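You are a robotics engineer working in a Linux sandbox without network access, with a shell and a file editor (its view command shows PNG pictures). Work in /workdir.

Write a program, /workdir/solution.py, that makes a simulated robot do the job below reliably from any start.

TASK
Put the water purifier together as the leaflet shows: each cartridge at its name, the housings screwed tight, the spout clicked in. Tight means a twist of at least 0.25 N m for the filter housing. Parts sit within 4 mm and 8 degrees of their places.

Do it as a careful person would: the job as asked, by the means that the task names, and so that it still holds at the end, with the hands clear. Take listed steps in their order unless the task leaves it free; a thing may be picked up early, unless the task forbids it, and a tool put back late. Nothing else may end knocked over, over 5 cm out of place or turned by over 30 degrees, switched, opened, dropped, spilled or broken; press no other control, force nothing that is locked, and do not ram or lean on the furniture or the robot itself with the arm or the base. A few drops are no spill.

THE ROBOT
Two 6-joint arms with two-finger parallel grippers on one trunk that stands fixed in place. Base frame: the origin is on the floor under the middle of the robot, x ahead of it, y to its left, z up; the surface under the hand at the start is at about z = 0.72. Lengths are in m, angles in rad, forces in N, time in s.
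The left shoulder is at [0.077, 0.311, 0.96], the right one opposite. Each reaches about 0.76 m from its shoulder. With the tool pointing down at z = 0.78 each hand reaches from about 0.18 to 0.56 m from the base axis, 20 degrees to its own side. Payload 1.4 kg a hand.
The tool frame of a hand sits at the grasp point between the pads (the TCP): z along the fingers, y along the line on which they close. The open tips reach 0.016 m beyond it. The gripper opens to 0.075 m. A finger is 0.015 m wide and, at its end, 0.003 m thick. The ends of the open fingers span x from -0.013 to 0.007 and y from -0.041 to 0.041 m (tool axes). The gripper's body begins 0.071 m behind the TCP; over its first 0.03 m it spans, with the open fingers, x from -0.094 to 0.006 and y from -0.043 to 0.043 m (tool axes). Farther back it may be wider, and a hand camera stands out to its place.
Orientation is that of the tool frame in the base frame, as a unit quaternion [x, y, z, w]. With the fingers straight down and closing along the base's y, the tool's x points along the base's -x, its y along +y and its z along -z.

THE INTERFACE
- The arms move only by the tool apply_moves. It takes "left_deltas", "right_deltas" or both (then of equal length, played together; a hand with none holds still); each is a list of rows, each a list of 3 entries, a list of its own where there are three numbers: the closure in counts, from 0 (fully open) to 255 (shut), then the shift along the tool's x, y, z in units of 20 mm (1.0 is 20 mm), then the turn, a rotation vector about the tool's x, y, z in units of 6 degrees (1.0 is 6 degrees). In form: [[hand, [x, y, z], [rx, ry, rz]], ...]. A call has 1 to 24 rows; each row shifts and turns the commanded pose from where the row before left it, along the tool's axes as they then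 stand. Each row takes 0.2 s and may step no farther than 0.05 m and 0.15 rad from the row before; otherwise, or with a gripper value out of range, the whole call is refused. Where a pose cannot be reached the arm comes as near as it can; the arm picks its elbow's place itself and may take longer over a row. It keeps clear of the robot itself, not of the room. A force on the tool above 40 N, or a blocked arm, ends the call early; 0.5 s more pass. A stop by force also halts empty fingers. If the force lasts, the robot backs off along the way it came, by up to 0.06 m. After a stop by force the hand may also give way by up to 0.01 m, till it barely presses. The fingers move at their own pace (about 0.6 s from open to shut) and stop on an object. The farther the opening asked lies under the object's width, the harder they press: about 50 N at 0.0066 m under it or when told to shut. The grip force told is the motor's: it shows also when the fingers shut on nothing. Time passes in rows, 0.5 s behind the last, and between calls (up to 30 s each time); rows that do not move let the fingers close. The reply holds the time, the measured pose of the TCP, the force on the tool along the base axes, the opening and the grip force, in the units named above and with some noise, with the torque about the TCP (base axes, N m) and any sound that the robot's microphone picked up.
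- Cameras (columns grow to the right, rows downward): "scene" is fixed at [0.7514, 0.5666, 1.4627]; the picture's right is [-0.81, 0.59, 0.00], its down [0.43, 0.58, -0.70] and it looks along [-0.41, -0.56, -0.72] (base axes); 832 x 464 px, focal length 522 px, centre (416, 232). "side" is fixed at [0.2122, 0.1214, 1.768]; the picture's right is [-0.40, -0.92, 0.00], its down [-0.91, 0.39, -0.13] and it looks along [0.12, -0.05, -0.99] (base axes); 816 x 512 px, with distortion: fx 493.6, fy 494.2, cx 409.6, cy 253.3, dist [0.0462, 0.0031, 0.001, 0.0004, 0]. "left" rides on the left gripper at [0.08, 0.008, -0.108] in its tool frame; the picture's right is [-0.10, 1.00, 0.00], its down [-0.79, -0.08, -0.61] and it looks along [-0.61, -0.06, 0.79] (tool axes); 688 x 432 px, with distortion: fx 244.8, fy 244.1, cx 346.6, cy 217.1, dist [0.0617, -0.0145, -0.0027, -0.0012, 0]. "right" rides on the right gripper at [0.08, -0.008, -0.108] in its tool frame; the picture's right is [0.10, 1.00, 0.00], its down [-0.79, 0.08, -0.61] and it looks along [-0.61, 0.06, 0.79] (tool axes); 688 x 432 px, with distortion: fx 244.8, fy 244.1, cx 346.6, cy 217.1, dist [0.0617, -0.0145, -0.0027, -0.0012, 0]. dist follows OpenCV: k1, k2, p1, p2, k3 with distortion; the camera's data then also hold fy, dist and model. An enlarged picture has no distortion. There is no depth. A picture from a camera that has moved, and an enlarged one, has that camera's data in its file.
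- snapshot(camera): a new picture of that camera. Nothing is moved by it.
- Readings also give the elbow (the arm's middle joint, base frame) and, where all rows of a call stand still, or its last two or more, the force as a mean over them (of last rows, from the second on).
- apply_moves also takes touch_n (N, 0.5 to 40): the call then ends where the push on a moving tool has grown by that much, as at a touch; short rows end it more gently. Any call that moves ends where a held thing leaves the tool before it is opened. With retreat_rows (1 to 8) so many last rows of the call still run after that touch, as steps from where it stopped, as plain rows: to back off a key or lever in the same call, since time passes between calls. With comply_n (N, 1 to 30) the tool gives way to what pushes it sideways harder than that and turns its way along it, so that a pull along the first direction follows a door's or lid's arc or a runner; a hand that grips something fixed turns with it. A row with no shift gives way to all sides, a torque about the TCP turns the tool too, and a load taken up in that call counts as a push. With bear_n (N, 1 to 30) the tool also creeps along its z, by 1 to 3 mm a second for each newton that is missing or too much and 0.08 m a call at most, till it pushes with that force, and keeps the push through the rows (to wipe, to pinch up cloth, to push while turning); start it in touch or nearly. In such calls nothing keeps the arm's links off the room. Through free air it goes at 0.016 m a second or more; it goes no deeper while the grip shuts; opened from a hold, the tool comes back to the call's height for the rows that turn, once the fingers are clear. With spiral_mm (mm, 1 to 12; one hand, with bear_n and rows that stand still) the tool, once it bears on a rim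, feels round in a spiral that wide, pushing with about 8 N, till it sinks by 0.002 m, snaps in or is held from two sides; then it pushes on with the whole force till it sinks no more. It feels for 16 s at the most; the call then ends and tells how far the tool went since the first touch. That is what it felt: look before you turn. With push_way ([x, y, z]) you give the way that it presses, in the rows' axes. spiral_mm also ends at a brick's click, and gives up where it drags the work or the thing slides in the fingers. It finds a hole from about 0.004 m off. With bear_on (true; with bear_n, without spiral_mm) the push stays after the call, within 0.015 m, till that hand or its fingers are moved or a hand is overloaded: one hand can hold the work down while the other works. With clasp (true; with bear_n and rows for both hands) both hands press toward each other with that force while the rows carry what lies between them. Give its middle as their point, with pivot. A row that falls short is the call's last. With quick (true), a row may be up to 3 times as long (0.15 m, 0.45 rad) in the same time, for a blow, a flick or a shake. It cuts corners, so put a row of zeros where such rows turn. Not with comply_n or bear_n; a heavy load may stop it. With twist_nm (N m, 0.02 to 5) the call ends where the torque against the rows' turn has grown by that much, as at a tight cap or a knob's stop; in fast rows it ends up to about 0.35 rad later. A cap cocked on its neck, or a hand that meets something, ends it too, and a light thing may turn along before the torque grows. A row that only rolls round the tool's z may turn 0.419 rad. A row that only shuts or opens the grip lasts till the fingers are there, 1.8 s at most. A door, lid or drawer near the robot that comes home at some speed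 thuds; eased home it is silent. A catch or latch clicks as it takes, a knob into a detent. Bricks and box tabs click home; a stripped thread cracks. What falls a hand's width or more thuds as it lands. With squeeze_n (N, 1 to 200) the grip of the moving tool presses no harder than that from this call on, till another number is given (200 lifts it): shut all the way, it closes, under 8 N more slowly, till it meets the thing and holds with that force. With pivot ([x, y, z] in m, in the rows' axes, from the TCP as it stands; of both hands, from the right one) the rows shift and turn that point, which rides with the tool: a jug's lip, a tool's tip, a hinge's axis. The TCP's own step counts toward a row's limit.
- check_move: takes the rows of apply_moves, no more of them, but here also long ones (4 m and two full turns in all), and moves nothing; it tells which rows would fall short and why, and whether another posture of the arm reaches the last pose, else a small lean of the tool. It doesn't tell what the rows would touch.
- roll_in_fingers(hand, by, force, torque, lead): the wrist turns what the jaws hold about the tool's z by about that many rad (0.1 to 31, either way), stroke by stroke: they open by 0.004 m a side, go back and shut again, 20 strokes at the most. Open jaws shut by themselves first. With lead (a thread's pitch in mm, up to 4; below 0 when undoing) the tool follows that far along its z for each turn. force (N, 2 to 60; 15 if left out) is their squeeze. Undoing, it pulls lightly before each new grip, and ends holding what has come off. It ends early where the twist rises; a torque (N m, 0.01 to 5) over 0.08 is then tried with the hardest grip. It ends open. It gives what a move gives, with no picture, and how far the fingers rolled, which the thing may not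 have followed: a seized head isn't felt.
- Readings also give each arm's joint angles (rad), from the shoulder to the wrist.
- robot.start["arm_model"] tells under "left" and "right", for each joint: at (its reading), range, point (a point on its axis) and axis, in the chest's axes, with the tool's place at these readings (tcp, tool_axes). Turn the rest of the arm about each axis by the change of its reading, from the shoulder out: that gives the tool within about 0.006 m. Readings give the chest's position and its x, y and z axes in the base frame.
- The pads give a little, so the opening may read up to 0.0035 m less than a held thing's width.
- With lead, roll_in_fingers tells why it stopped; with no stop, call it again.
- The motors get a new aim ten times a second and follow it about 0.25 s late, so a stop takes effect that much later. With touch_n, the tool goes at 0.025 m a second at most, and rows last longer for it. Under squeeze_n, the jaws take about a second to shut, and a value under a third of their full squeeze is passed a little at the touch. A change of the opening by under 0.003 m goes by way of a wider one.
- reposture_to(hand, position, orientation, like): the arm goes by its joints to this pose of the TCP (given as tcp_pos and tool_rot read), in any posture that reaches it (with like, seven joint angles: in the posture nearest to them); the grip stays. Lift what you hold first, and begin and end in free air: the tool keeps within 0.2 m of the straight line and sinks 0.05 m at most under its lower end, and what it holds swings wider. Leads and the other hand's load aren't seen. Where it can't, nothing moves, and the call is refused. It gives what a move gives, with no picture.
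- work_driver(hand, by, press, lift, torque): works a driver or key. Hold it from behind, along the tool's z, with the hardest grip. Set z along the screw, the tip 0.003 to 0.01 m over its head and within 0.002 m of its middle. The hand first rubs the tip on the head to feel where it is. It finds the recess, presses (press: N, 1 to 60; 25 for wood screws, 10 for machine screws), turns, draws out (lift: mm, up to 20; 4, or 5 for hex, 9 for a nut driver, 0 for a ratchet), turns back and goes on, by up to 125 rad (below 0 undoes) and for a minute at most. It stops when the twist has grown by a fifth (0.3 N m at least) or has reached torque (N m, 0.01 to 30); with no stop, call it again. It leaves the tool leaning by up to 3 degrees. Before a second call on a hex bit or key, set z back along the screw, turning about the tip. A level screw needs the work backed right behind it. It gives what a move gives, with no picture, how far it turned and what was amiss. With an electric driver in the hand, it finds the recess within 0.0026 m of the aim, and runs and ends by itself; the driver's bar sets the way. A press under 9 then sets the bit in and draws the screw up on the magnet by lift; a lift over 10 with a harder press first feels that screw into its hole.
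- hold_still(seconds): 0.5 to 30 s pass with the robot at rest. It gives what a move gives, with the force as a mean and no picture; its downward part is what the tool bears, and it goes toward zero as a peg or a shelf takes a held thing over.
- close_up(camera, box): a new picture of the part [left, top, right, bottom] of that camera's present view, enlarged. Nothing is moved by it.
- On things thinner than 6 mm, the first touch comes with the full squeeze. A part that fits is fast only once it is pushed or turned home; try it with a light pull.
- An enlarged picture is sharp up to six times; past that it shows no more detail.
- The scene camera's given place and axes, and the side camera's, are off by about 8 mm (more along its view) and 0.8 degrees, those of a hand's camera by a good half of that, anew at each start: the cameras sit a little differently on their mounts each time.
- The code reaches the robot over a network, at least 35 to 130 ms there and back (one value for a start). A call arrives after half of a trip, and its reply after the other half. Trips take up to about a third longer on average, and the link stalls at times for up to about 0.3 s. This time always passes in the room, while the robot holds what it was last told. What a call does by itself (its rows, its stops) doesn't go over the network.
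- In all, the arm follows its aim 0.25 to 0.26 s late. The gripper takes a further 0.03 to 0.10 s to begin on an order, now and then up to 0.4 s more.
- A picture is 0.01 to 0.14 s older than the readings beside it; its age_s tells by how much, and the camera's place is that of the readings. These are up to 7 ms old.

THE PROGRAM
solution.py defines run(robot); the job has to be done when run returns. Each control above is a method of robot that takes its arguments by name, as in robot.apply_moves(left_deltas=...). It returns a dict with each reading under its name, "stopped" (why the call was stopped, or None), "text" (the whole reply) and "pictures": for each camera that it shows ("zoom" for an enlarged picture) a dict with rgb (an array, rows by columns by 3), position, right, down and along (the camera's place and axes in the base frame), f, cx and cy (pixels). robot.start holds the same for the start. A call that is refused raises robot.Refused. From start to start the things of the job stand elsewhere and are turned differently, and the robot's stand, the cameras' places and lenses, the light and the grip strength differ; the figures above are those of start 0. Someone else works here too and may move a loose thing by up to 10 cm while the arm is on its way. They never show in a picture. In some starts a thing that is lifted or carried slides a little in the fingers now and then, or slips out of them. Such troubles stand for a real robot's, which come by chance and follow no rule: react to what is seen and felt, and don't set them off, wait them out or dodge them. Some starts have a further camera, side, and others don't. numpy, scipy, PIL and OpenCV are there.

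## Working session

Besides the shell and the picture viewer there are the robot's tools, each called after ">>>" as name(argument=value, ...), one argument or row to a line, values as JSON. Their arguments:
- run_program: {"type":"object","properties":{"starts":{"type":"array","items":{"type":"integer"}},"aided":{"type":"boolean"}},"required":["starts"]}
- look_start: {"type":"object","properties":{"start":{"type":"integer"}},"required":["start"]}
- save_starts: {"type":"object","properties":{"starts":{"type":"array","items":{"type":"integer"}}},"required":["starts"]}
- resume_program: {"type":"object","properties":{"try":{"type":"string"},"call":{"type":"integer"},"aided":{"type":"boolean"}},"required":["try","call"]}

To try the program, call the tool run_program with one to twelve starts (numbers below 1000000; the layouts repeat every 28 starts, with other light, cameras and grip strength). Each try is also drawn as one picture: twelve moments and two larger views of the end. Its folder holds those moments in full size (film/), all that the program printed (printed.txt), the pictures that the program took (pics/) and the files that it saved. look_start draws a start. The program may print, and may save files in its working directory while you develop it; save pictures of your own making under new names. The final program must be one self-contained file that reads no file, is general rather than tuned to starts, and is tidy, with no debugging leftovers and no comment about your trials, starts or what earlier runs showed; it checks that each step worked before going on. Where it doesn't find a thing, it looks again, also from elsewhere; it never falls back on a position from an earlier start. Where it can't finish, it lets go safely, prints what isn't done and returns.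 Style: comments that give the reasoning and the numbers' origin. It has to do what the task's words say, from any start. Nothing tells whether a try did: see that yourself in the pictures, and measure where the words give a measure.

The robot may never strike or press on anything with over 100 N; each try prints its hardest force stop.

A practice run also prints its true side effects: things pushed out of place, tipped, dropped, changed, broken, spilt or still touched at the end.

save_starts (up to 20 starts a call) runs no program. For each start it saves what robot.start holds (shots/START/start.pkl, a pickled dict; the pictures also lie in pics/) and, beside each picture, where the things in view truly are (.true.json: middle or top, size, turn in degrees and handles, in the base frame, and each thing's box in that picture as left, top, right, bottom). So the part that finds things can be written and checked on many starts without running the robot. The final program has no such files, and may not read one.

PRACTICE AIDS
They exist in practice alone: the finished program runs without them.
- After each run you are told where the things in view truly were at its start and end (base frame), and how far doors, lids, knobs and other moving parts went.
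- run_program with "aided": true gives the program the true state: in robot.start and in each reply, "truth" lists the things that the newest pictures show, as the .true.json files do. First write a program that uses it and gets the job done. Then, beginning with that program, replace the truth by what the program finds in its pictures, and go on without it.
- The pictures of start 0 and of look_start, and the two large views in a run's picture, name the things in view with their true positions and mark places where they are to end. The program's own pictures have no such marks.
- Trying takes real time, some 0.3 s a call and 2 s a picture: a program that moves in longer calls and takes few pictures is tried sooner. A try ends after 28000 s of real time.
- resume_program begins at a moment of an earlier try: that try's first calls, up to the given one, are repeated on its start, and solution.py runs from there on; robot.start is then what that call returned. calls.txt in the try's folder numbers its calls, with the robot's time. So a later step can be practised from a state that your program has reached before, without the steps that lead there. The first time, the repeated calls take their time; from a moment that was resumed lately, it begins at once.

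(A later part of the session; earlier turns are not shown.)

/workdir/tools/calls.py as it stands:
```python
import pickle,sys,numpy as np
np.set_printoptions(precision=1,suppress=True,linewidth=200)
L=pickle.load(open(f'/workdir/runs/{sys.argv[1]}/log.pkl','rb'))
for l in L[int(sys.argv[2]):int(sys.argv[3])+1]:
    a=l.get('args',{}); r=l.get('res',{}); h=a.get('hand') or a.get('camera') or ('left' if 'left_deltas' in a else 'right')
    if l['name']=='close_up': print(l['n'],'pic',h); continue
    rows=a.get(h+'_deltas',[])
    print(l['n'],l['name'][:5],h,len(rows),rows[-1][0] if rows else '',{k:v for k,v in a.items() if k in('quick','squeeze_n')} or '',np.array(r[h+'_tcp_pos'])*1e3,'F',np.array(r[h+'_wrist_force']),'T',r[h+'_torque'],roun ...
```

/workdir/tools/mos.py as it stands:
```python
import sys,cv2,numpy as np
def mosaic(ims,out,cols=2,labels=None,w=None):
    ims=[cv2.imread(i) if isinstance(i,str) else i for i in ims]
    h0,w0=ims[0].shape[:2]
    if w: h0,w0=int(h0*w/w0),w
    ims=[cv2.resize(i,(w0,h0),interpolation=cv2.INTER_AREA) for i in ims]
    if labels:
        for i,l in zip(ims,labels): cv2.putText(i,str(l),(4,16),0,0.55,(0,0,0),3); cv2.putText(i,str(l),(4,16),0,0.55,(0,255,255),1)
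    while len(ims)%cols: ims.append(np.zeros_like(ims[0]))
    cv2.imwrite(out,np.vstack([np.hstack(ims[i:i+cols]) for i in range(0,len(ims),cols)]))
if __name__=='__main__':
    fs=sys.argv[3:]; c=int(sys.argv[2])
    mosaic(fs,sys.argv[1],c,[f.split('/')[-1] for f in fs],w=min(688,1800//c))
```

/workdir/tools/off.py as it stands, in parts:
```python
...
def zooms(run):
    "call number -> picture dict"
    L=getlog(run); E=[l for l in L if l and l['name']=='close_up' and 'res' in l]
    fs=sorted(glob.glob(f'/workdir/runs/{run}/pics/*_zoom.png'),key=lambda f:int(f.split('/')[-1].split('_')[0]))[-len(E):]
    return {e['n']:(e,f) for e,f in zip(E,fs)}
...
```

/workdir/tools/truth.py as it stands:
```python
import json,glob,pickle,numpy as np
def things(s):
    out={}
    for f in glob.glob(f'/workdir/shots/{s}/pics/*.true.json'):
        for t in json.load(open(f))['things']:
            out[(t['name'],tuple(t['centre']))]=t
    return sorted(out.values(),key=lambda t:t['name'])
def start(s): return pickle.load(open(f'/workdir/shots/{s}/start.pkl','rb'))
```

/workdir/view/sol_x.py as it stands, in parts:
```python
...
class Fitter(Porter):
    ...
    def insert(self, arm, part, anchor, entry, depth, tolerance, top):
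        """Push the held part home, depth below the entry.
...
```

```bash
cd /workdir; cat src/30_view.py; cat tools/off.py
```

```text
# ---------------------------------------------------------------- fitting shapes to pictures

# In log RGB an edge's step does not depend on the brightness or the colour of the light.
LOG = np.log(np.arange(256, dtype=np.float32) + 12)


def sample(image, pixels):
    """Bilinear samples at an (n, m, 2) array of pixels."""
    pixels = np.asarray(pixels, np.float32)
    return cv2.remap(image, pixels[..., 0], pixels[..., 1], cv2.INTER_LINEAR, borderMode=cv2.BORDER_REPLICATE)


def expected_part(changes, steps):
    """The part of each change in colour that goes the expected way, or its size if any way will do."""
    ones = np.ones(3, np.float32)
    return np.where(steps.any(-1), (changes * np.float32(steps)) @ ones, np.sqrt((changes * changes) @ ones))


class Sighting:
    """A shape's pose in a camera frame, and how firmly the edges hold it there.

    For another pose, root @ difference(other, pose) + offset is the misfit in standard deviations.
    support is the share of the shape's visible edge points that found an edge; count their number.
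    """

    def __init__(self, found, root, offset, support, count):
        self.pose, self.root, self.offset, self.support, self.count = found, root, offset, support, count

    def misfit(self, other):
        return self.root @ difference(other, self.pose) + self.offset

    def weighed(self, expected, spread):
        """How many standard deviations it lies from an expected pose, and the best pose between the two."""
        misfit = self.misfit(expected)
        pull = np.linalg.solve(self.root @ spread @ self.root.T + np.eye(6), misfit)
        return math.sqrt(misfit @ pull), nudged(expected, -spread @ self.root.T @ pull)


class View:
    """One picture of a hand camera."""

    def __init__(self, arm, picture):
        self.arm, self.q, self.opening = arm, arm.q, arm.opening
        rough = np.array([picture["right"], picture["down"], picture["along"]]).T
        left, _, right = np.linalg.svd(rough)
        self.mount = inverse(forward(arm.side, self.q)[0]) @ pose(left @ right, picture["position"])
        self.f, self.centre = picture["f"], np.array([picture["cx"], picture["cy"]]) - 0.5
        self.rgb = np.ascontiguousarray(picture["rgb"], np.uint8)
        self.size = np.array(self.rgb.shape[1::-1])
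        self.hidden, self.classes, self.edges, self.sightings, self.play = None, None, {}, [], np.zeros(6)

    def forget(self):
        """Free the picture; the sightings stay."""
        self.rgb = self.hidden = self.classes = self.edges = None

    def pixels(self, points):
        return self.centre + self.f * points[..., :2] / np.maximum(points[..., 2:], 1e-3)

    def blurred(self, width, rows=ALL, columns=ALL):
        return cv2.GaussianBlur(cv2.LUT(self.rgb[rows, columns], LOG), (0, 0), width)

    def probe(self, spots, width):
        """Log colours at an (n, m, 2) array of pixels, blurring only the part of the picture they span."""
        flat = spots.reshape(-1, 2)
        low = np.clip(flat.min(0) - 3 * width - 1, 0, self.size - 2).astype(int)
        high = np.clip(flat.max(0) + 3 * width + 2, low + 2, self.size).astype(int)
        return sample(self.blurred(max(width, 0.7), slice(low[1], high[1]), slice(low[0], high[0])), spots - low)

    def hide_hand(self, tool, margin):
        """Mask the gripper, given the tool's pose in the camera frame and a margin in m."""
        mask = np.zeros(self.rgb.shape[:2], np.uint8)
        for polygon in Fingers(self.opening).outlines():
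            corners = np.clip(self.pixels(carry(tool, polygon)), -9000, 9000).round().astype(np.int32)
            cv2.fillPoly(mask, [corners], 1)
            cv2.polylines(mask, [corners], True, 1, int(2 * margin * self.f / length(tool[:3, 3])) + 3)
        self.hidden = mask > 0

    def shows(self, pixels, masked=True):
        inside = ((pixels > 3) & (pixels < self.size - 4)).all(-1)
        if not masked:
            return inside
        at = np.clip(pixels.round(), 0, self.size - 1).astype(int)
        return inside & ~self.hidden[at[..., 1], at[..., 0]]

    def outline(self, shape, at, blockers, thin=1):
        """The shape's visible edge points: own coordinates, pixels, picture normals, colour steps."""
        eye = inverse(at)[:3, 3]
        # An outline hardly changes while the eye moves by a fiftieth of its distance.
        if shape not in self.edges or length(eye - self.edges[shape][0]) > 0.02 * shape.distance(eye):
            self.edges[shape] = eye, shape.edges(eye, 4 * shape.distance(eye) / self.f)
        own, tangents, normals, steps = (column[::thin] for column in self.edges[shape][1])
        points = carry(at, own)
        pixels = self.pixels(points)
        along = unit(self.pixels(points + 1e-4 * tangents @ at[:3, :3].T) - pixels)
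        out = self.pixels(points + 1e-4 * normals @ at[:3, :3].T) - pixels
        across = np.stack([along[:, 1], -along[:, 0]], 1)
        across *= np.where((across * out).sum(1) < 0, -1, 1)[:, None]
        keep = self.shows(pixels, not isinstance(shape, Fingers)) & (points[:, 2] > 0.02)
        for where, solids, bore in blockers:
            back, margin = inverse(where), 0.0003 if bore else 0.0012
            keep &= ~pierces(back[:3, 3], carry(back, points), [(r + margin, a, b) for r, a, b in solids], 0, 0.99,
                             max(bore - margin, 0))
        return own[keep], pixels[keep], across[keep], steps[keep]

    def profiles(self, pixels, across, steps, reach, pitch, blur):
        """Offsets along the normals, the slope of the expected kind there, and where it peaks."""
        offsets = np.arange(-reach - pitch, reach + 1.01 * pitch, pitch)
        along = np.stack([-across[:, 1], across[:, 0]], 1)[:, None]
        spots = pixels[:, None] + offsets[:, None] * across[:, None]
        profile = sum(np.split(self.probe(np.vstack([spots + k * along for k in (-1.2, 0, 1.2)]), blur), 3)) / 3
        slope = (profile[:, 2:] - profile[:, :-2]) / (2 * pitch)
        score = expected_part(slope, steps[:, None])
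        peak = np.zeros(score.shape, bool)
        # Grain alone gives slopes of up to about 0.01 a pixel.
        peak[:, 1:-1] = (score[:, 1:-1] >= score[:, 2:]) & (score[:, 1:-1] > np.maximum(score[:, :-2], 0.012))
        return offsets[1:-1], score, peak

    def find_edges(self, pixels, across, steps, reach):
        """Offset along each normal to the best edge of the expected kind, and whether there is one."""
        pitch = max(0.5, reach / 10)
        offsets, score, peak = self.profiles(pixels, across, steps, reach, pitch, reach / 7)
        merit = peak * np.sqrt(np.clip(score, 0, 0.25)) * np.exp(-(offsets / reach) ** 2)
        best, row = np.clip(merit.argmax(1), 1, len(offsets) - 2), np.arange(len(pixels))
        before, top, after = score[row, best - 1], score[row, best], score[row, best + 1]
        vertex = np.clip(0.5 * (before - after) / np.minimum(before - 2 * top + after, -1e-9), -1, 1)
        return offsets[best] + pitch * vertex, merit.max(1) > 0

    def vote(self, shape, at, reach, blockers=()):
        """Shift the shape by up to reach (m), also in depth, to where most of its points have an edge.

        Faint edges count like strong ones, which tells the right one among close parallel edges.
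        """
        own, pixels, across, steps = self.outline(shape, at, blockers)
        if len(own) < 8:
            return at
        points = carry(at, own)
        middle = points.mean(0)
        wide = reach * self.f / middle[2]
        ticks = np.linspace(-reach, reach, 1 + 2 * min(10, math.ceil(wide / 1.3)))
        grid = np.stack(np.meshgrid(ticks, ticks, np.linspace(-reach, reach, 5)), -1).reshape(-1, 3)
        shifts = grid[np.hypot(grid[:, 0], grid[:, 1]) <= reach] @ np.array([X, Y, unit(middle)])
        offsets, score, peak = self.profiles(pixels, across, steps, wide + 4, 0.5, 0.7)
        votes = cv2.GaussianBlur(peak * np.minimum(score / 0.04, 1), (9, 1), 2.0)
        index = np.clip((shifts @ self.pull(points, across).T - offsets[0]) * 2 + 0.5, 0, len(offsets) - 1)
        scores = votes[np.arange(len(own)), index.astype(int)].sum(1) * (1 - 0.1 * (shifts ** 2).sum(1) / reach ** 2)
        return shifted(at, shifts[scores.argmax()])

    def pull(self, points, across):
        """Pixels that edge points go along their normals for each metre that they are shifted."""
        return np.column_stack([across, -(across * points[:, :2]).sum(1) / points[:, 2]]) * self.f / points[:, 2:]

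    def slide(self, shape, at, reach, blockers=(), steps_out=8):
        """Shift the shape across the picture, by up to reach (m), to where its edges fit best.

        Returns the pose and a score between -1 and 1.
        """
        own, pixels, across, steps = self.outline(shape, at, blockers, 2)
        if len(own) < 8:
            return at, 0.0
        depths = carry(at, own)[:, 2:]
        depth = np.median(depths)
        pitch = max(1.0, reach * self.f / depth / steps_out)
        ticks = np.arange(-steps_out, steps_out + 1) * pitch
        shifts = np.stack(np.meshgrid(ticks, ticks), -1).reshape(-1, 2)
        shifts = shifts[np.hypot(*shifts.T) <= reach * self.f / depth + 1]
        spots, gap = np.float32(pixels + shifts[:, None] * (depth / depths)), np.float32(across * max(1.2, pitch))
        rise = np.subtract(*np.split(self.probe(np.vstack([spots + gap, spots - gap]), 0.7 * pitch), 2))
        scores = np.clip(expected_part(rise, steps) / 0.15, -1, 1).mean(1)
        best = scores.argmax()
        return shifted(at, np.append(shifts[best] * depth / self.f, 0)), float(scores[best])

    def fit(self, shape, guess, spread, blockers=(), reaches=(4, 3, 2, 2)):
        """Fit the shape's pose in the camera frame. spread: 6 x 6 covariance of the guess."""
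        at, prior = guess, np.zeros((7, 7))
        # A seventh unknown is how far blur and sharpening push all edges outwards (pixels).
        prior[:6, :6], prior[6, 6], swell = np.linalg.inv(spread), 1 / 0.3 ** 2, 0.0
        for reach in reaches:
            own, pixels, across, steps = self.outline(shape, at, blockers)
            if len(own) < 8:
                return None
            offsets, found = self.find_edges(pixels, across, steps, reach)
            targets = pixels + offsets[:, None] * across
            # Neighbouring edge points err alike, so many of them tell little more than 25 do.
            noise = 0.35 * math.sqrt(max(1.0, found.sum() / 25))
            for width in (reach / 2, reach / 4, reach / 4):
                points = carry(at, own)
                errors = ((self.pixels(points) - targets) * across).sum(1) + swell
                pull = self.pull(points, across)
                effect = np.column_stack([cross(points - at[:3, 3], pull), pull, np.ones(len(own))])
                weighted = effect * (found / (1 + (errors / width) ** 2) / noise ** 2)[:, None]
                information, slope = weighted.T @ effect, weighted.T @ errors
                step = -np.linalg.solve(information + prior, slope + prior @ np.append(difference(at, guess), swell))
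                at, swell, slope = nudged(at, step[:6]), swell + step[6], slope + information @ step
        link = information[:6, 6] / (information[6, 6] + prior[6, 6])
        slope = slope[:6] - link * (slope[6] + prior[6, 6] * swell)
        values, vectors = np.linalg.eigh(information[:6, :6] - np.outer(link, information[6, :6]))
        roots = np.sqrt(np.maximum(values, 1e-3))
        good = found & (np.abs(errors) < np.maximum(1.0, 0.00022 * self.f / points[:, 2]))
        return Sighting(at, roots[:, None] * vectors.T, vectors.T @ slope / roots, good.mean(), int(good.sum()))


import sys,glob,pickle,os,numpy as np,cv2,types,importlib.util
sys.path.insert(0,'/workdir/tools')
from mos import mosaic
from truth import things
_src=''.join(open(f).read() for f in sorted(glob.glob('/workdir/src/*.py')))+open('/workdir/tools/harness.py').read()
_f='/workdir/view/sol_%s.py'%os.path.basename(sys.argv[0]).replace('.py','').replace('-','x'); open(_f,'w').write(_src); exec(compile(_src,_f,'exec'),globals())
def getlog(run): return pickle.load(open(f'/workdir/runs/{run}/log.pkl','rb'))
def state_at(run,n):
    return next(l['res'] for l in getlog(run)[n::-1] if l and 'time_s' in l.get('res',{}))
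def offline(run,name):
    r=types.SimpleNamespace(start=None,log=[]); J=restore(f'/workdir/runs/{run}/ck_{name}.pkl',r)
    n=int([l for l in open(f'/workdir/runs/{run}/notes.txt') if 'CHECKPOINT '+name+' ' in l][0].split()[0]); J.link.readings=state_at(run,n); return J
def zooms(run):
    "call number -> picture dict"
    L=getlog(run); E=[l for l in L if l and l['name']=='close_up' and 'res' in l]
    fs=sorted(glob.glob(f'/workdir/runs/{run}/pics/*_zoom.png'),key=lambda f:int(f.split('/')[-1].split('_')[0]))[-len(E):]
    return {e['n']:(e,f) for e,f in zip(E,fs)}
class FakeArm:
    def __init__(s,st,h): s.side=SIDE[h]; s.name=h; s.link=s; s.readings=st
    reading=Arm.reading; q=Arm.q; opening=Arm.opening
def oldview(run,n,J=None,_c={}):
    if run not in _c: _c[run]=zooms(run),getlog(run)
    e,f=_c[run][0][n]; c=dict(e['res']['pictures']['zoom']); c['rgb']=cv2.imread(f)[...,::-1].copy()
    st=next(l['res'] for l in _c[run][1][n::-1] if l and 'time_s' in l.get('res',{}))
    v=View(FakeArm(st,e['args']['camera']),c); v.hide_hand(inverse(J.chart.on_hand(v) if J else v.mount),.0015 if J else .007); return v
def draw(v,items,sc=1):
    im=cv2.resize(v.rgb[...,::-1].copy(),None,fx=sc,fy=sc,interpolation=cv2.INTER_CUBIC).copy()
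    for shape,at,*bl in items:
        own,px,ac,st=v.outline(shape,at,bl[0] if bl else ())
        if len(px)==0: continue
        off,ok=v.find_edges(px,ac,st,2); ok&=abs(off)<1.2
        for p,k in zip((px+.5)*sc-.5,ok): cv2.circle(im,tuple((p*8).round().astype(int).tolist()),8,(0,255,0) if k else (255,0,255),-1,cv2.LINE_AA,3)
    return im
def crop(v,items,at,r,size=400):
    u=v.pixels(at); k=r*v.f/at[2]; sc=int(np.clip(round(size/2/k),1,6)); im=draw(v,items,sc)
    return cv2.resize(cv2.getRectSubPix(im,(int(2*k*sc),)*2,tuple(map(float,(u+.5)*sc))),(size,size),interpolation=cv2.INTER_AREA)
```

```bash
cd /workdir; export OMP_NUM_THREADS=1; cat > tools/z.py <<'E'
import sys; sys.path.insert(0,'tools')
from off import *
fs=[]
for a in sys.argv[2:]:
    run,ns=a.split(':'); z=zooms(run)
    fs+=[z[int(n)][1] for n in ns.split(',') if int(n) in z]
print(fs)
os.system('python3 tools/mos.py view/a.png %s '%sys.argv[1]+' '.join(fs))
E
python3 tools/z.py 3 035_start19:808,810,813,814 035_start24:929,932,933,940,958; python3 tools/calls.py 035_start19 806 814 | cut -c1-250;  python3 tools/calls.py 035_start24 925 933 | cut -c1-250
```

```text
['/workdir/runs/035_start19/pics/869_zoom.png', '/workdir/runs/035_start19/pics/871_zoom.png', '/workdir/runs/035_start19/pics/874_zoom.png', '/workdir/runs/035_start19/pics/875_zoom.png', '/workdir/runs/035_start24/pics/993_zoom.png', '/workdir/runs/035_start24/pics/996_zoom.png', '/workdir/runs/035_start24/pics/997_zoom.png', '/workdir/runs/035_start24/pics/1004_zoom.png', '/workdir/runs/035_start24/pics/1022_zoom.png']
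806 apply right 2 255 {'squeeze_n': 50} [ 424.1 -317.8  885.8] F [ 0.4  0.8 -0.1] T [-0.02, 0.02, 0.0] 7.8  
807 apply right 6 255  [ 427.8 -315.9  885. ] F [-5.3 -1.   0.4] T [0.03, -0.12, 0.08] 7.8  
808 pic right
809 apply right 10 255  [ 426.2 -315.8  931.8] F [ 0.2 -0.4 -4.1] T [0.0, -0.11, 0.07] 7.8  
810 pic right
811 apply right 13 255  [483.5 -18.9 941.8] F [-6.3 -4.8 -3.6] T [0.06, -0.01, 0.08] 7.8  
812 repos right 0   [484.  -19.5 942.5] F [ 0.2 -0.5 -0.6] T [-0.01, 0.01, -0.03] 7.8  
813 pic right
814 pic right
925 apply right 2 255 {'squeeze_n': 50} [ 428.4 -475.   889.8] F [ 0.7  0.  -0.3] T [-0.02, 0.04, 0.04] 8.2  
926 apply right 6 255  [ 433.5 -472.7  889.4] F [-5.4  1.4 -0.4] T [-0.04, -0.17, 0.12] 8.2  
927 pic right
928 apply right 10 255  [ 431.1 -471.   933.9] F [ 0.4 -0.6 -3.8] T [-0.01, -0.08, 0.02] 8.2  
929 pic right
930 apply right 13 255  [ 531.9 -179.6  946.1] F [-7.8 -2.3 -2.3] T [0.07, -0.09, 0.1] 7.8  
931 repos right 0   [ 532.1 -180.2  946.8] F [-0.9 -0.8  0.3] T [0.03, -0.03, 0.04] 7.8  
932 pic right
933 pic right
```

View /workdir/view/a.png

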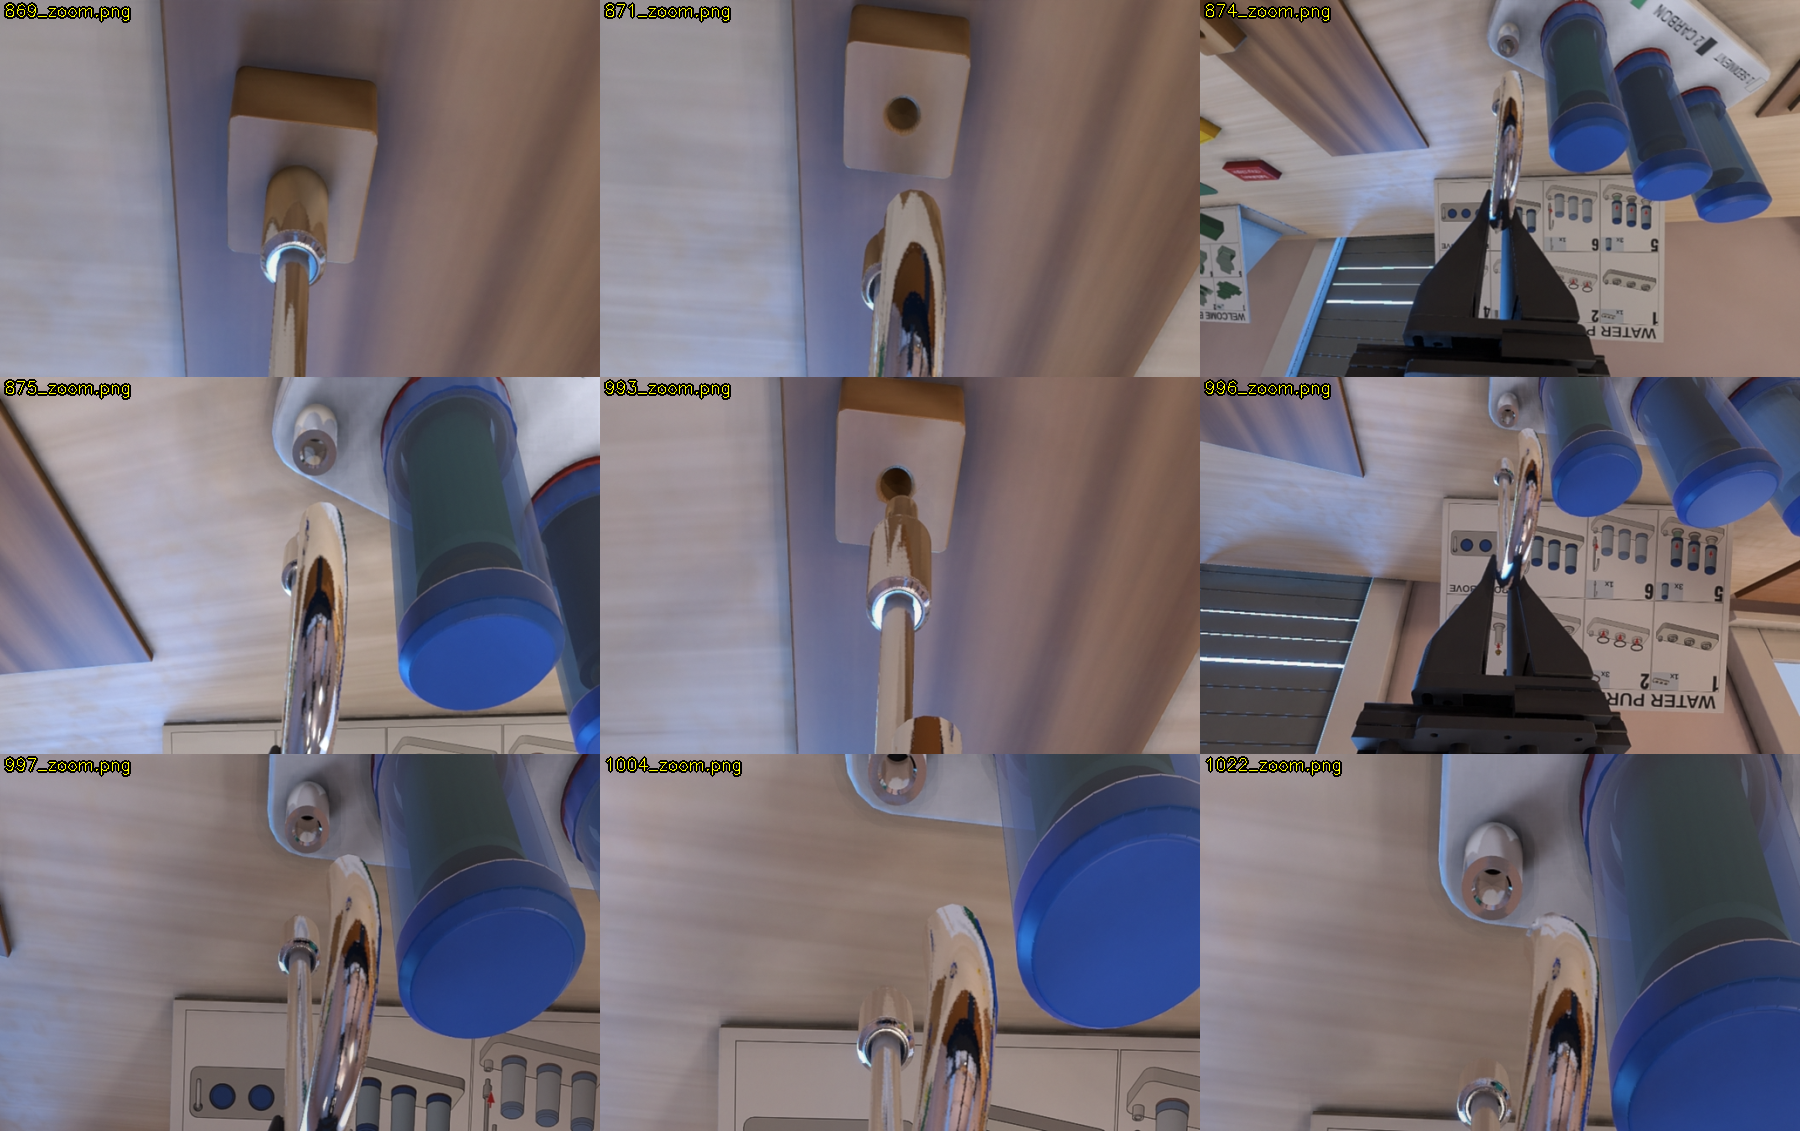

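```bash
cd /workdir; export OMP_NUM_THREADS=1; cat tools/harness.py | head -80; sed -n '/^class Lathe/,/^class Hoop/p' src/20_shapes.py; grep -n "def circle" -A12 src/20_shapes.py; ls runs/035_start19 | grep -v fit_ ; grep -H "held spout" runs/035_start{16,22,23,25}/notes.txt | cut -c1-150 | head -40
```

```text
# ---- development harness (not part of the final program)
import pickle as _pk, time as _tm, io as _io, os as _os
np.set_printoptions(precision=2,suppress=True,linewidth=200)
def _strip(r):
    r=dict(r)
    if r.get('pictures'): r['pictures']={k:{a:b for a,b in c.items() if a!='rgb'} for k,c in r['pictures'].items()}
    return r
_REC=[None]; _NOTES=[]; _FITS=[]
class Rec:
    def __init__(s,robot,skip=0):
        s._r=robot; s.start=robot.start; s.Refused=robot.Refused; s.log=[None]*skip+[dict(n=skip,name='start',res=_strip(robot.start))]; s.t0=_tm.time(); _REC[0]=s
    def __getattr__(s,name):
        if name.startswith('_'): raise AttributeError(name)
        def f(**k):
            t=_tm.time()
            try: r=getattr(s._r,name)(**k)
            except s.Refused as e:
                s.log.append(dict(n=len(s.log),name=name,args=k,refused=str(e))); raise
            s.log.append(dict(n=len(s.log),name=name,args=k,res=_strip(r),wall=_tm.time()-t,t=t-s.t0))
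            if r.get('stopped'): note('STOPPED',name,r['stopped'])
            if 'heard' in r.get('text','') or 'sound' in r.get('text',''): note('SOUND',[l for l in r['text'].split('\n') if 'heard' in l or 'sound' in l])
            return r
        return f
    def save(s):
        _pk.dump(s.log,open('log.pkl','wb')); _pk.dump(_FITS,open('fits.pkl','wb')); note('wall',round(_tm.time()-s.t0),'robot',round(sum(l.get('wall',0) for l in s.log if l)))
        open('notes.txt','w').write('\n'.join(_NOTES)+'\n')
def _fmt(a):
    if isinstance(a,(tuple,list)): return '('+' '.join(map(_fmt,a))+')'
    if isinstance(a,(float,np.floating)): return '%.4g'%a
    if isinstance(a,np.ndarray): return np.array2string(a,precision=3 if abs(a).max(initial=0)<1 else 1,suppress_small=True).replace('\n','')
    return str(a)
def note(*a,view=None,shape=None,at=None,screens=()):
    n=len(_REC[0].log)-1 if _REC[0] else 0
    _NOTES.append('%d '%n+' '.join(map(_fmt,a)))
    if not _REC[0]: print(_NOTES[-1])
    if view is not None and _REC[0]:
        if not hasattr(view,'dbg'): view.dbg=view.rgb[...,::-1].copy(); view.dbgn=n
        own,px,ac,st=view.outline(shape,at,screens); _FITS.append((n,_NOTES[-1],at))
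        if len(px):
            off,ok=view.find_edges(px,ac,st,2); ok&=abs(off)<1.2
            for p,k in zip(px,ok): cv2.circle(view.dbg,tuple((p*8).round().astype(int).tolist()),8,(0,255,0) if k else (255,0,255),-1,cv2.LINE_AA,3)
        cv2.imwrite('fit_%04d.jpg'%view.dbgn,view.dbg)
def _named(): return {k:v for k,v in globals().items() if isinstance(v,type) and v.__module__==Rec.__module__ or isinstance(v,(Lathe,Base,Grip))}|{'C'+k:v for k,v in CARTRIDGES.items()}
def checkpoint(job,name):
    names={id(v):k for k,v in _named().items()}; link=job.link
    class P(_pk.Pickler):
        def persistent_id(s,o):
            if o is link: return 'LINK'
            if isinstance(o,np.ndarray) and o.size>50000: return 'NONE'
            return names.get(id(o))
    n=len(_REC[0].log)-1
    with open('ck_%s.pkl'%name,'wb') as f: P(f).dump((job,n))
    note('CHECKPOINT',name,n)
def restore(path,robot):
    link=Link(robot); named=_named()|{'LINK':link,'NONE':None}
    class U(_pk.Unpickler):
        def persistent_load(s,k): return named[k]
    job,n=U(open(path,'rb')).load(); link.robot=Rec(robot,n) if hasattr(robot,'apply_moves') else robot
    return job
class Lathe:
    """A stack of cylinders (radius, bottom, top) with chamfered rims; z = 0 is its foot.

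    outline is the colour step across its outline; marks are circles (radius, height) drawn on it,
    details those that show only in a close view. plain is the share of its edge points at which a
    good fit finds an edge.
    """

    bore, plain = 0.0, 0.85

    def __init__(self, solids, chamfers, outline, marks=(), details=()):
        self.solids, self.chamfers, self.outline, self.marks, self.details = solids, chamfers, outline, marks, details
        self.radius, self.height = max(solid[0] for solid in solids), solids[-1][2]
        self.middle, self.reach = Z * self.height / 2, math.hypot(self.radius, self.height / 2)

    def blocks(self, at):
        return [block(at, 0, 0, bottom, top, radius) for radius, bottom, top in self.solids]

    def distance(self, eye):
        return length(eye - self.middle)

    def screens(self, at):
        """What hides other things in a picture."""
        return [(at, self.solids, self.bore)]

    def balls(self):
        inset = min(0.6 * self.radius, self.height / 2)
        heights = np.linspace(inset, self.height - inset, math.ceil(self.height / self.radius))
        return np.array([[0, 0, z, self.radius] for z in heights])

    def stance(self, tilt, yaw, floor):
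        """Its pose at rest on a floor, with the axis tilted towards the heading yaw and the middle over the origin."""
        rot = about_z(yaw) @ about_y(tilt)
        lowest = min(z * math.cos(tilt) - radius * math.sin(tilt) for radius, *ends in self.solids for z in ends)
        return pose(rot, Z * (floor - lowest) - rot @ self.middle * [1, 1, 0])

    def probes(self):
        """Points well inside it, and points just outside."""
        inside, outside = [], [[-0.012 * Z, (self.height + 0.012) * Z]]
        for z in np.linspace(0.005, self.height - 0.005, 4):
            radius = next(radius for radius, bottom, top in self.solids if z <= top)
            inside.append(circle(0.6 * radius, z, 1)[0][::3])
            outside.append(circle(radius + 0.011, z, 1)[0][::2])
        return np.vstack(inside), np.vstack(outside)

    def edges(self, eye, spacing):
        parts = []
        for (radius, bottom, top), chamfer in zip(self.solids, self.chamfers):
            found = [rim(eye, spacing, radius, height, chamfer, up) for height, up in ((bottom, -1), (top, 1))
                     if (radius, height) not in self.marks]
            if top - bottom > 0.005:
                found += [(edge, True) for edge in flanks(eye, radius, bottom + 0.001, top - 0.001, spacing)]
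            for edge, grazed in found:
                clear = ~pierces(eye, edge[0] + 0.0012 * edge[2], self.solids, 0, 9)
                parts.append((edge, self.outline, grazed & clear))
        for radius, height in [*self.marks, *self.details * (spacing < CLOSE)]:
            edge = circle(radius, height, spacing)
            off = 0.0003 * edge[2] + Z * 0.0003 * np.sign(height - self.middle[2])
            parts.append((edge, ANY_STEP, ~pierces(eye, edge[0] + off, self.solids, 0, 1)))
        return joined(parts)


class Hoop(Lathe):
12:def circle(radius, height, spacing, centre=(0, 0)):
13-    count = int(np.clip(2 * math.pi * radius / spacing, 10, 72))
14-    angle = (np.arange(count) + 0.5) * 2 * math.pi / count
15-    out = np.stack([np.cos(angle), np.sin(angle), 0 * angle], 1)
16-    return np.array([*centre, height]) + radius * out, cross(Z, out), out
17-
18-
19-def line(start, end, normal, spacing):
20-    start, end = np.asarray(start, float), np.asarray(end, float)
21-    count = int(np.clip(length(end - start) / spacing, 1, 40))
22-    points = start + np.outer((np.arange(count) + 0.5) / count, end - start)
23-    return points, np.tile(unit(end - start), (count, 1)), np.tile(normal, (count, 1))
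24-
calls.txt
film
film.png
fits.pkl
log.pkl
notes.txt
pics
printed.txt
solution.py
runs/035_start16/notes.txt:674 held spout (0.84 235 1.4 [ -3.6 -12.9   7.1  -1.8   0.5   0.7])
runs/035_start16/notes.txt:683 held spout (0.84 237 0.6 [ 1.6  0.4 -3.3  0.   0.1  0.1])
runs/035_start16/notes.txt:690 held spout (0.81 230 0.6 [-0.1  1.1  0.2  0.3  0.   0. ])
runs/035_start22/notes.txt:672 held spout (0.84 218 1.2 [-1.6 -2.   2.2 -1.5  0.3  0.8])
runs/035_start22/notes.txt:677 held spout (0.82 210 1.2 [ 1.3 -0.4 -1.4  0.3 -0.1 -0.8])
runs/035_start22/notes.txt:680 held spout (0.87 225 0.8 [-0.876 -0.274  0.694 -0.361 -0.128  0.365])
runs/035_start23/notes.txt:732 held spout (0.78 204 3 [ 6.  13.2 -6.2  0.2 -5.3 -0.2])
runs/035_start23/notes.txt:736 held spout (0.78 205 3 [-1.8  0.5  2.3 -0.   0.4 -0.5])
runs/035_start23/notes.txt:745 held spout (0.76 190 3.1 [ 0.7  3.5  0.1  0.5 -0.2  0. ])
runs/035_start23/notes.txt:749 held spout (0.8 209 2.9 [ 0.1 -4.4 -1.4 -0.2  0.   0. ])
runs/035_start23/notes.txt:753 held spout (0.77 203 3.1 [ 4.3 17.  -4.   2.2 -0.9 -1.6])
runs/035_start23/notes.txt:760 held spout (0.73 196 3 [-3.  -2.7  4.1  0.   0.8  1.1])
runs/035_start23/notes.txt:763 held spout (0.79 214 3.1 [-0.5  4.3  1.3  0.3  0.1 -0.9])
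runs/035_start23/notes.txt:776 held spout (0.71 193 3.4 [-0.5  7.7  2.   0.3 -0.  -0.7])
runs/035_start23/notes.txt:778 held spout (0.71 191 3.3 [ -1.8 -13.    1.6  -0.8   0.3   1.8])
runs/035_start23/notes.txt:784 held spout (0.76 205 3.4 [ 2.8  7.6 -3.4  0.4 -0.5 -1. ])
runs/035_start23/notes.txt:786 held spout (0.73 199 3.5 [-0.6 -2.1  0.7 -0.2 -0.2  0.3])
runs/035_start23/notes.txt:788 held spout (0.75 202 3.5 [-0.3  5.1  1.2  0.4  0.4 -0.6])
runs/035_start25/notes.txt:905 held spout (0.79 214 1.1 [  0.2 -12.   -0.7  -1.6   0.1   0.1])
runs/035_start25/notes.txt:914 held spout (0.78 216 0.7 [-1.9  2.6  3.7  0.1  0.4 -0. ])
runs/035_start25/notes.txt:923 held spout (0.79 219 1 [ 0.5 -1.2 -0.9 -0.2 -0.1 -0.3])
runs/035_start25/notes.txt:927 held spout (0.81 224 1 [ 0.6  0.8 -1.1  0.2 -0.  -0.1])
runs/035_start25/notes.txt:929 held spout (0.78 218 0.9 [ 0.302 -0.449 -0.547 -0.288 -0.073  0.224])
```

```bash
cd /workdir; cat src/82_hands.py; sed -n '/^class Arm/,$p' src/10_arm.py
```

```text
# ---------------------------------------------------------------- moving

def lookout(side, bearing, out, yaw):
    """A tool pose above everything on the table: bearing (degrees outwards) and distance from the
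    shoulder, and the hand's yaw. Far out the arm keeps this height only with the hand tilted."""
    swung = about_z(math.radians(bearing) * side)
    rot = swung @ about_y(-np.interp(out, [0.2, 0.3, 0.42], [0.05, 0.1, 0.26])) @ hand_axes(math.radians(yaw) * side)
    return pose(rot, shoulder(side) + swung @ [out, 0, 0.05])


PARKED = (25, 0.27, 0)
# Heights above which a hand clears the parts on the table, and a carried part the boards.
OVER_PARTS, OVER_BOARDS = TABLE + 0.16, TABLE + 0.065


class Hands(Eyes):
    """Takes the hands to things without touching others."""

    def obstacles(self, arm, *but, parked=False):
        """All that is in an arm's way; the other arm is where it is now, or where it parks."""
        blocks = self.fixtures + [one for part, at in self.known(*but) if part.holder is not arm
                                  for one in part.shape.blocks(at)]
        for other in self.arms:
            if other is not arm:
                q = self.chart.joints(other.side, lookout(other.side, *PARKED)) if parked else other.q
                centres, radii = arm_balls(other.side, q, WHOLE_HAND, self.chart)
                blocks += [block(pose(at=at), 0, 0, -radius, radius, radius) for at, radius in zip(centres, radii)]
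        return blocks

    def held_by(self, arm):
        return next((part for part in self.parts if part.holder is arm), None)

    def over_bare_table(self, points):
        """Whether no board lies within 0.02 m of the places under these points."""
        if self.bare is None:
            return False
        cells = np.clip((points[..., :2] - Grid.corner) / 0.004, 0, np.array(self.bare.shape) - 1).astype(int)
        return self.bare[cells[..., 0], cells[..., 1]] > 0.02

    def clearance(self, arm, q, on_tool, blocks):
        """Least gap for each of a stack of joint readings; for the gripper's body the boards count as a floor."""
        centres, radii = arm_balls(arm.side, q, on_tool, self.chart)
        body = slice(2 * len(FINGER_BALLS), 2 * len(FINGER_BALLS) + len(BODY_BALLS))
        heights = centres[..., 2] - radii - TABLE
        heights[..., body] -= np.where(self.over_bare_table(centres[..., body, :]), 0.008, 0.024)
        least = np.minimum(gaps(centres, radii, blocks), heights).min(-1)
        # The robot keeps clear of itself by its motors' readings, not by where the hand truly is.
        return np.minimum(least, gaps(*arm_balls(arm.side, q, on_tool), TRUNK).min(-1))

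    def travel(self, arm, goal, opening=None):
        """Go to a tool pose through free air: up, across, and down."""
        held = self.held_by(arm)
        on_tool = hand_balls(max(arm.opening, opening or 0))
        if held:
            on_tool = np.vstack([on_tool, held.carried_balls()])
        clearance = functools.partial(self.clearance, arm, on_tool=on_tool, blocks=self.obstacles(arm))

        def upwards(tool):
            balls = moved_balls(tool, on_tool)
            need = (OVER_BOARDS if held else OVER_PARTS) - (balls[:, 2] - balls[:, 3]).min()
            count = 1 + max(0, round(need / 0.03)) * (length((self.tool(arm) - goal)[:3, 3]) > 0.06)
            q = self.chart.joints(arm.side, shifted(tool, np.outer(np.arange(count) * 0.03, Z)))
            gap = clearance(q)
            free = (leeway(q) > 0.05) & (gap > min(gap[0], 0.015) - 0.003)
            return list(q[:1 + np.append(free[1:], False).argmin()])

        up, down = upwards(self.tool(arm)), upwards(goal)
        if leeway(down[0]) < 0:
            raise Trouble("a place is out of reach")
        way = up[1:] + find_way(clearance, up[-1], down[-1])
        note("travel", arm.name, len(up), len(way), len(down), goal[:3, 3])
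        if opening and opening < arm.opening - 0.004:
            # The fingers narrow only now that they are clear of what they were at.
            arm.follow(way, rest=0)
            arm.set_opening(opening)
            way = way[-1:]
        elif opening:
            arm.ask_opening(opening)
        arm.follow(way + down[-2::-1])

    def park(self, arm):
        goal = lookout(arm.side, *PARKED)
        if length((self.tool(arm) - goal)[:3, 3]) > 0.06:
            self.travel(arm, goal)

    def make_room(self, arm):
        for other in self.arms:
            if other is not arm:
                self.park(other)

    def glide(self, arm, goals, pace=0.012, **options):
        """Go to a tool pose, or through a stack of them, along straight lines."""
        tools = [self.tool(arm)]
        for goal in np.reshape(goals, (-1, 4, 4)):
            start, step = tools[-1], difference(goal, tools[-1])
            count = 1 + int(max(length(step[3:]) / 0.02, length(step[:3]) / 0.12))
            tools += [nudged(start, step * (k + 1) / count) for k in range(count)]
        path = self.chart.joints(arm.side, np.array(tools[1:]))
        if leeway(path).min() < min(-0.1, leeway(arm.q)) or (path < LOW).any() or (path > HIGH).any():
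            raise Trouble("a place is out of reach")
        arm.follow(list(path), pace, **options)

    def settle(self, arm, goal, point, way, tolerance, tries=12):
        """Bring a point of the tool exactly to where the goal pose has it."""
        step = difference(goal, self.tool(arm))
        if length(carry(goal, point) - carry(self.tool(arm), point)) > 0.008 or length(step[:3]) > 0.05:
            self.glide(arm, goal, 0.006)
        before = carry(self.tool(arm), point) - carry(goal, point)
        calls = len(self.link.robot.log)
        arm.settle(self.chart.joints(arm.side, goal), point, way, tolerance, tries)
        note("settle", before * 1e3, "->", (carry(self.tool(arm), point) - carry(goal, point)) * 1e3,
             np.degrees(difference(self.tool(arm), goal)[:3]), len(self.link.robot.log) - calls)

    def over(self, part, place, height=0.0):
        """The tool pose that has the held part on the axis of this pose, and this high above it."""
        now = self.where(part)
        return pose(swing(now[:3, 2], place[:3, 2]) @ now[:3, :3], place[:3, 3] + Z * height) @ inverse(part.in_hand)
class Arm:
    """Moves one arm by joint angles, leading each joint by its friction lag."""

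    def __init__(self, link, name):
        self.link, self.name, self.side = link, name, SIDE[name]
        self.closure = 0
        self.aim = self.q
        self.lag_up, self.lag_down = FRICTION_LAG.copy(), -FRICTION_LAG
        self.pulse_boost = np.zeros((2, 6))
        link.arms.append(self)

    def reading(self, what):
        return self.link.readings[self.name + "_" + what]

    @property
    def opening(self):
        return self.reading("opening")

    @property
    def q(self):
        """The joint readings have three decimals, the TCP four: refine the one by the other."""
        q = np.delete(self.reading("joint angles"), 2)
        shift = jacobian(self.side, q)[3:]
        error = self.reading("tcp_pos") - forward(self.side, q)[0][:3, 3]
        return q + shift.T @ np.linalg.solve(shift @ shift.T + 0.03 * np.eye(3), error)

    def slack(self):
        """Offset of the aim at which friction holds a joint equally well both ways."""
        return (self.lag_up + self.lag_down) / 2

    def load_lag(self, q):
        return LOAD_LAG * np.abs(gravity_torque(self.side, q))

    def friction(self, q):
        """How far the aim must lie from that offset for the joints to slide."""
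        return (self.lag_up - self.lag_down) / 2 + self.load_lag(q)

    def rows(self, aims):
        rows, here = [], forward(self.side, self.aim)[0]
        for aim in aims:
            there = forward(self.side, aim)[0]
            step = inverse(here) @ there
            rows.append([self.closure, (step[:3, 3] / 0.02).tolist(), (turn_vector(step) / math.radians(6)).tolist()])
            here = there
        return rows

    def stride(self, a, b):
        step = difference(forward(self.side, a)[0], forward(self.side, b)[0])
        return length(step[3:]), length(step[:3])

    def lead(self, path, pace, force=None):
        """Aims, one a row, that take the joints along the path and make the tool exert the force."""
        here = self.q
        dense = []
        for a, b in zip([here] + list(path), path):
            far, turned = self.stride(a, b)
            count = max(1, math.ceil(max(far / pace, turned / min(0.12, 5 * pace), np.abs(b - a).max() / 0.2)))
            dense += [a + (b - a) * (k + 1) / count for k in range(count)]
        if pace > 0.01:
            # Ease out, so that inertia does not carry the joints past their usual lag.
            before = dense[-2] if len(dense) > 1 else here
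            dense[-1:] = [before + (dense[-1] - before) * share for share in (0.55, 0.85, 1)]
        way = np.clip((self.aim - here - self.slack()) / self.friction(here), -0.5, 0.5)
        aims, last = [], self.aim
        for k, q in enumerate(dense):
            ahead = dense[min(k + 3, len(dense) - 1)] - (dense[k - 1] if k else here)
            way = np.where(np.abs(ahead) > 0.0015, np.sign(ahead), way)
            aim = q + self.slack() + way * self.friction(q)
            if force is not None:
                aim = aim + jacobian(self.side, q)[3:].T @ force / STIFFNESS
            aims += self.ramp(last, aim)
            last = aims[-1]
        return aims

    def allowed(self, aim):
        """The robot ends a call at an aim that has the fingers in its trunk, though they lag behind it."""
        aim = np.clip(aim, LOW + 0.005, HIGH - 0.005)
        tool = forward(self.side, aim)[0]
        fingers = moved_balls(tool, hand_balls(self.opening)[:2 * len(FINGER_BALLS)])
        depth = 0.004 - gaps(fingers[:, :3], fingers[:, 3], TRUNK[:1]).min()
        return backward(self.side, shifted(tool, X * depth)) if depth > 0 else aim

    def ramp(self, start, aim):
        """Aims from start to aim that keep within the 0.05 m and 0.15 rad of a row."""
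        aim = self.allowed(aim)
        for count in itertools.count(1):
            aims = [start + (aim - start) * (k + 1) / count for k in range(count)]
            if all(far < 0.049 and turned < 0.147 for far, turned in map(self.stride, [start] + aims, aims)):
                return aims

    def follow(self, path, pace=0.036, force=None, rest=2, **options):
        """Go through a list of joint vectors, at most pace (m) a row."""
        start = self.q
        aims = self.lead(path, pace, force)
        self.link.play({self: aims + aims[-1:] * rest}, **options)
        if force is None and rest:
            self.learn_lag(path[-1] - (path[-2] if len(path) > 1 else start))

    def learn_lag(self, last_step):
        """Friction differs between arms, so follow the lag of joints that have just slid."""
        q = self.q
        for known, way in ((self.lag_up, 1), (self.lag_down, -1)):
            lag = self.aim - q - way * self.load_lag(q)
            slid = (way * last_step > 0.02) & (np.abs(lag - known) < 0.012)
            known[slid] += 0.3 * (lag - known)[slid]

    def settle(self, goal, point, way, tolerance, tries):
        """Bring a point in the tool frame onto the line along way on which the joints goal have it.

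        Under a steady aim a joint breaks loose with a jump of 5 to 10 mrad, some mm at the tool. A
        pulse of one row moves it by as little as 1 mrad and leaves no tension behind. The wrist
        answers pulses most evenly and the elbow least, so as few joints as will do are moved.
        """
        along, goal, extra = np.outer(way, way), goal.copy(), np.zeros(6)
        for _ in range(tries):
            q = self.q
            effect = jacobian(self.side, q, carry(forward(self.side, q)[0], point))

            def near(step):
                turned, error = np.split(effect @ (goal - q - step), 2)
                return length(turned) < 0.035 and abs(error @ way) < 0.002 and length(error - along @ error) < tolerance

            if near(0):
                return
            steps = []
            for joints, wanted in (([3, 4], np.eye(3) - along), ([1, 3, 4], np.eye(3))):
                levers, step = wanted @ effect[3:, joints], np.zeros(6)
                step[joints] = np.linalg.solve(levers.T @ levers + 0.001 * np.eye(len(joints)), levers.T @ effect[3:] @ (goal - q))
                steps.append(step)
            step = next(filter(near, steps), np.where(np.abs(goal - q) > 0.003, goal - q, 0))
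            step[np.abs(step) < min(0.001, np.abs(step).max() / 2)] = 0
            if np.abs(step).max() > 0.02:
                self.follow([q + step + extra * (step != 0)])
                extra = np.clip(extra + 0.6 * (q + step - self.q) * (np.abs(step) > 0.01), -0.02, 0.02)
            else:
                self.pulse(np.clip(step, -0.01, 0.01))
                if not step[0]:
                    # The swing joint's motor drifts within its backlash while the arm stays.
                    goal[0] += self.q[0] - q[0]

    def fall(self, point):
        """The way that a point in the tool frame goes for each rad that the shoulder alone sinks."""
        return jacobian(self.side, self.q, carry(forward(self.side, self.q)[0], point))[3:, 1]

    def dip(self, angle):
        """Let the shoulder alone sink."""
        q = self.q
        rest, push = q + self.slack(), np.eye(6)[1] * self.friction(q)
        self.link.play({self: [rest + push + np.eye(6)[1] * angle * share for share in (0.3, 0.6, 0.8, 1, 1, 1)]})

    def pulse(self, step):
        q, way = self.q, np.sign(step)
        half, which = self.friction(q), ((way > 0).astype(int), np.arange(6))
        size = half * (1.55 + self.pulse_boost[which]) + 1.7 * np.abs(step)
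        rest = q + self.slack()
        self.link.play({self: [self.allowed(rest + way * size), self.allowed(rest + 0.5 * step)]}, quick=True)
        short = (np.abs(step) - way * (self.q - q)) * np.abs(way)
        self.pulse_boost[which] = np.clip(self.pulse_boost[which] + np.clip(short / half, -0.25, 0.25), -0.4, 1.0)

    def relax(self):
        """Take the tension out of the joints without moving them."""
        self.link.play({self: self.ramp(self.aim, self.q + self.slack())})

    def ask_opening(self, opening):
        """The fingers go to this opening during the next move."""
        self.closure = int(round(255 * (1 - min(opening, FULL_OPENING) / FULL_OPENING)))

    def set_opening(self, opening, squeeze=200):
        self.ask_opening(opening)
        self.link.play({self: [self.aim] * 2}, squeeze_n=squeeze)

    def resync(self):
        """Rows are relative, so the aim drifts, and a stop resets it; reposture_to sets it absolutely."""
        q = self.q
        tool = forward(self.side, q)[0]
        vector = turn_vector(tool)
        angle = length(vector)
        with contextlib.suppress(Trouble):
            self.link.call("reposture_to", hand=self.name, position=tool[:3, 3].tolist(),
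                           orientation=[*(unit(vector) * math.sin(angle / 2)), math.cos(angle / 2)],
                           like=np.insert(q, 2, 0).tolist())
            self.aim = q


class Stopped(Trouble):
    """A move ended before its last row."""


class Link:
    """The connection to the robot and its newest readings."""

    def __init__(self, robot):
        self.robot, self.readings, self.heard, self.arms = robot, robot.start, "", []

    def call(self, name, **arguments):
        try:
            reply = getattr(self.robot, name)(**arguments)
        except self.robot.Refused as refusal:
            raise Trouble(f"the robot refused {name}: {refusal}") from refusal
        if "time_s" in reply:
            self.readings = reply
        self.heard += str(reply.get("heard") or "")
        return reply

    def play(self, aims, **options):
        """Play a list of aims for one arm or for both."""
        count = max(map(len, aims.values()))
        aims = {arm: own + own[-1:] * (count - len(own)) for arm, own in aims.items()}
        for first in range(0, count, 24):
            part = {arm: own[first:first + 24] for arm, own in aims.items()}
            reply = self.call("apply_moves", **{arm.name + "_deltas": arm.rows(own) for arm, own in part.items()},
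                              **options)
            for arm, own in part.items():
                arm.aim = own[-1]
            if reply["stopped"] or "out of reach" in reply["text"]:
                for arm in self.arms:
                    arm.aim = arm.q
                    arm.resync()
                raise Stopped(reply["stopped"] or "a pose was out of reach")
```

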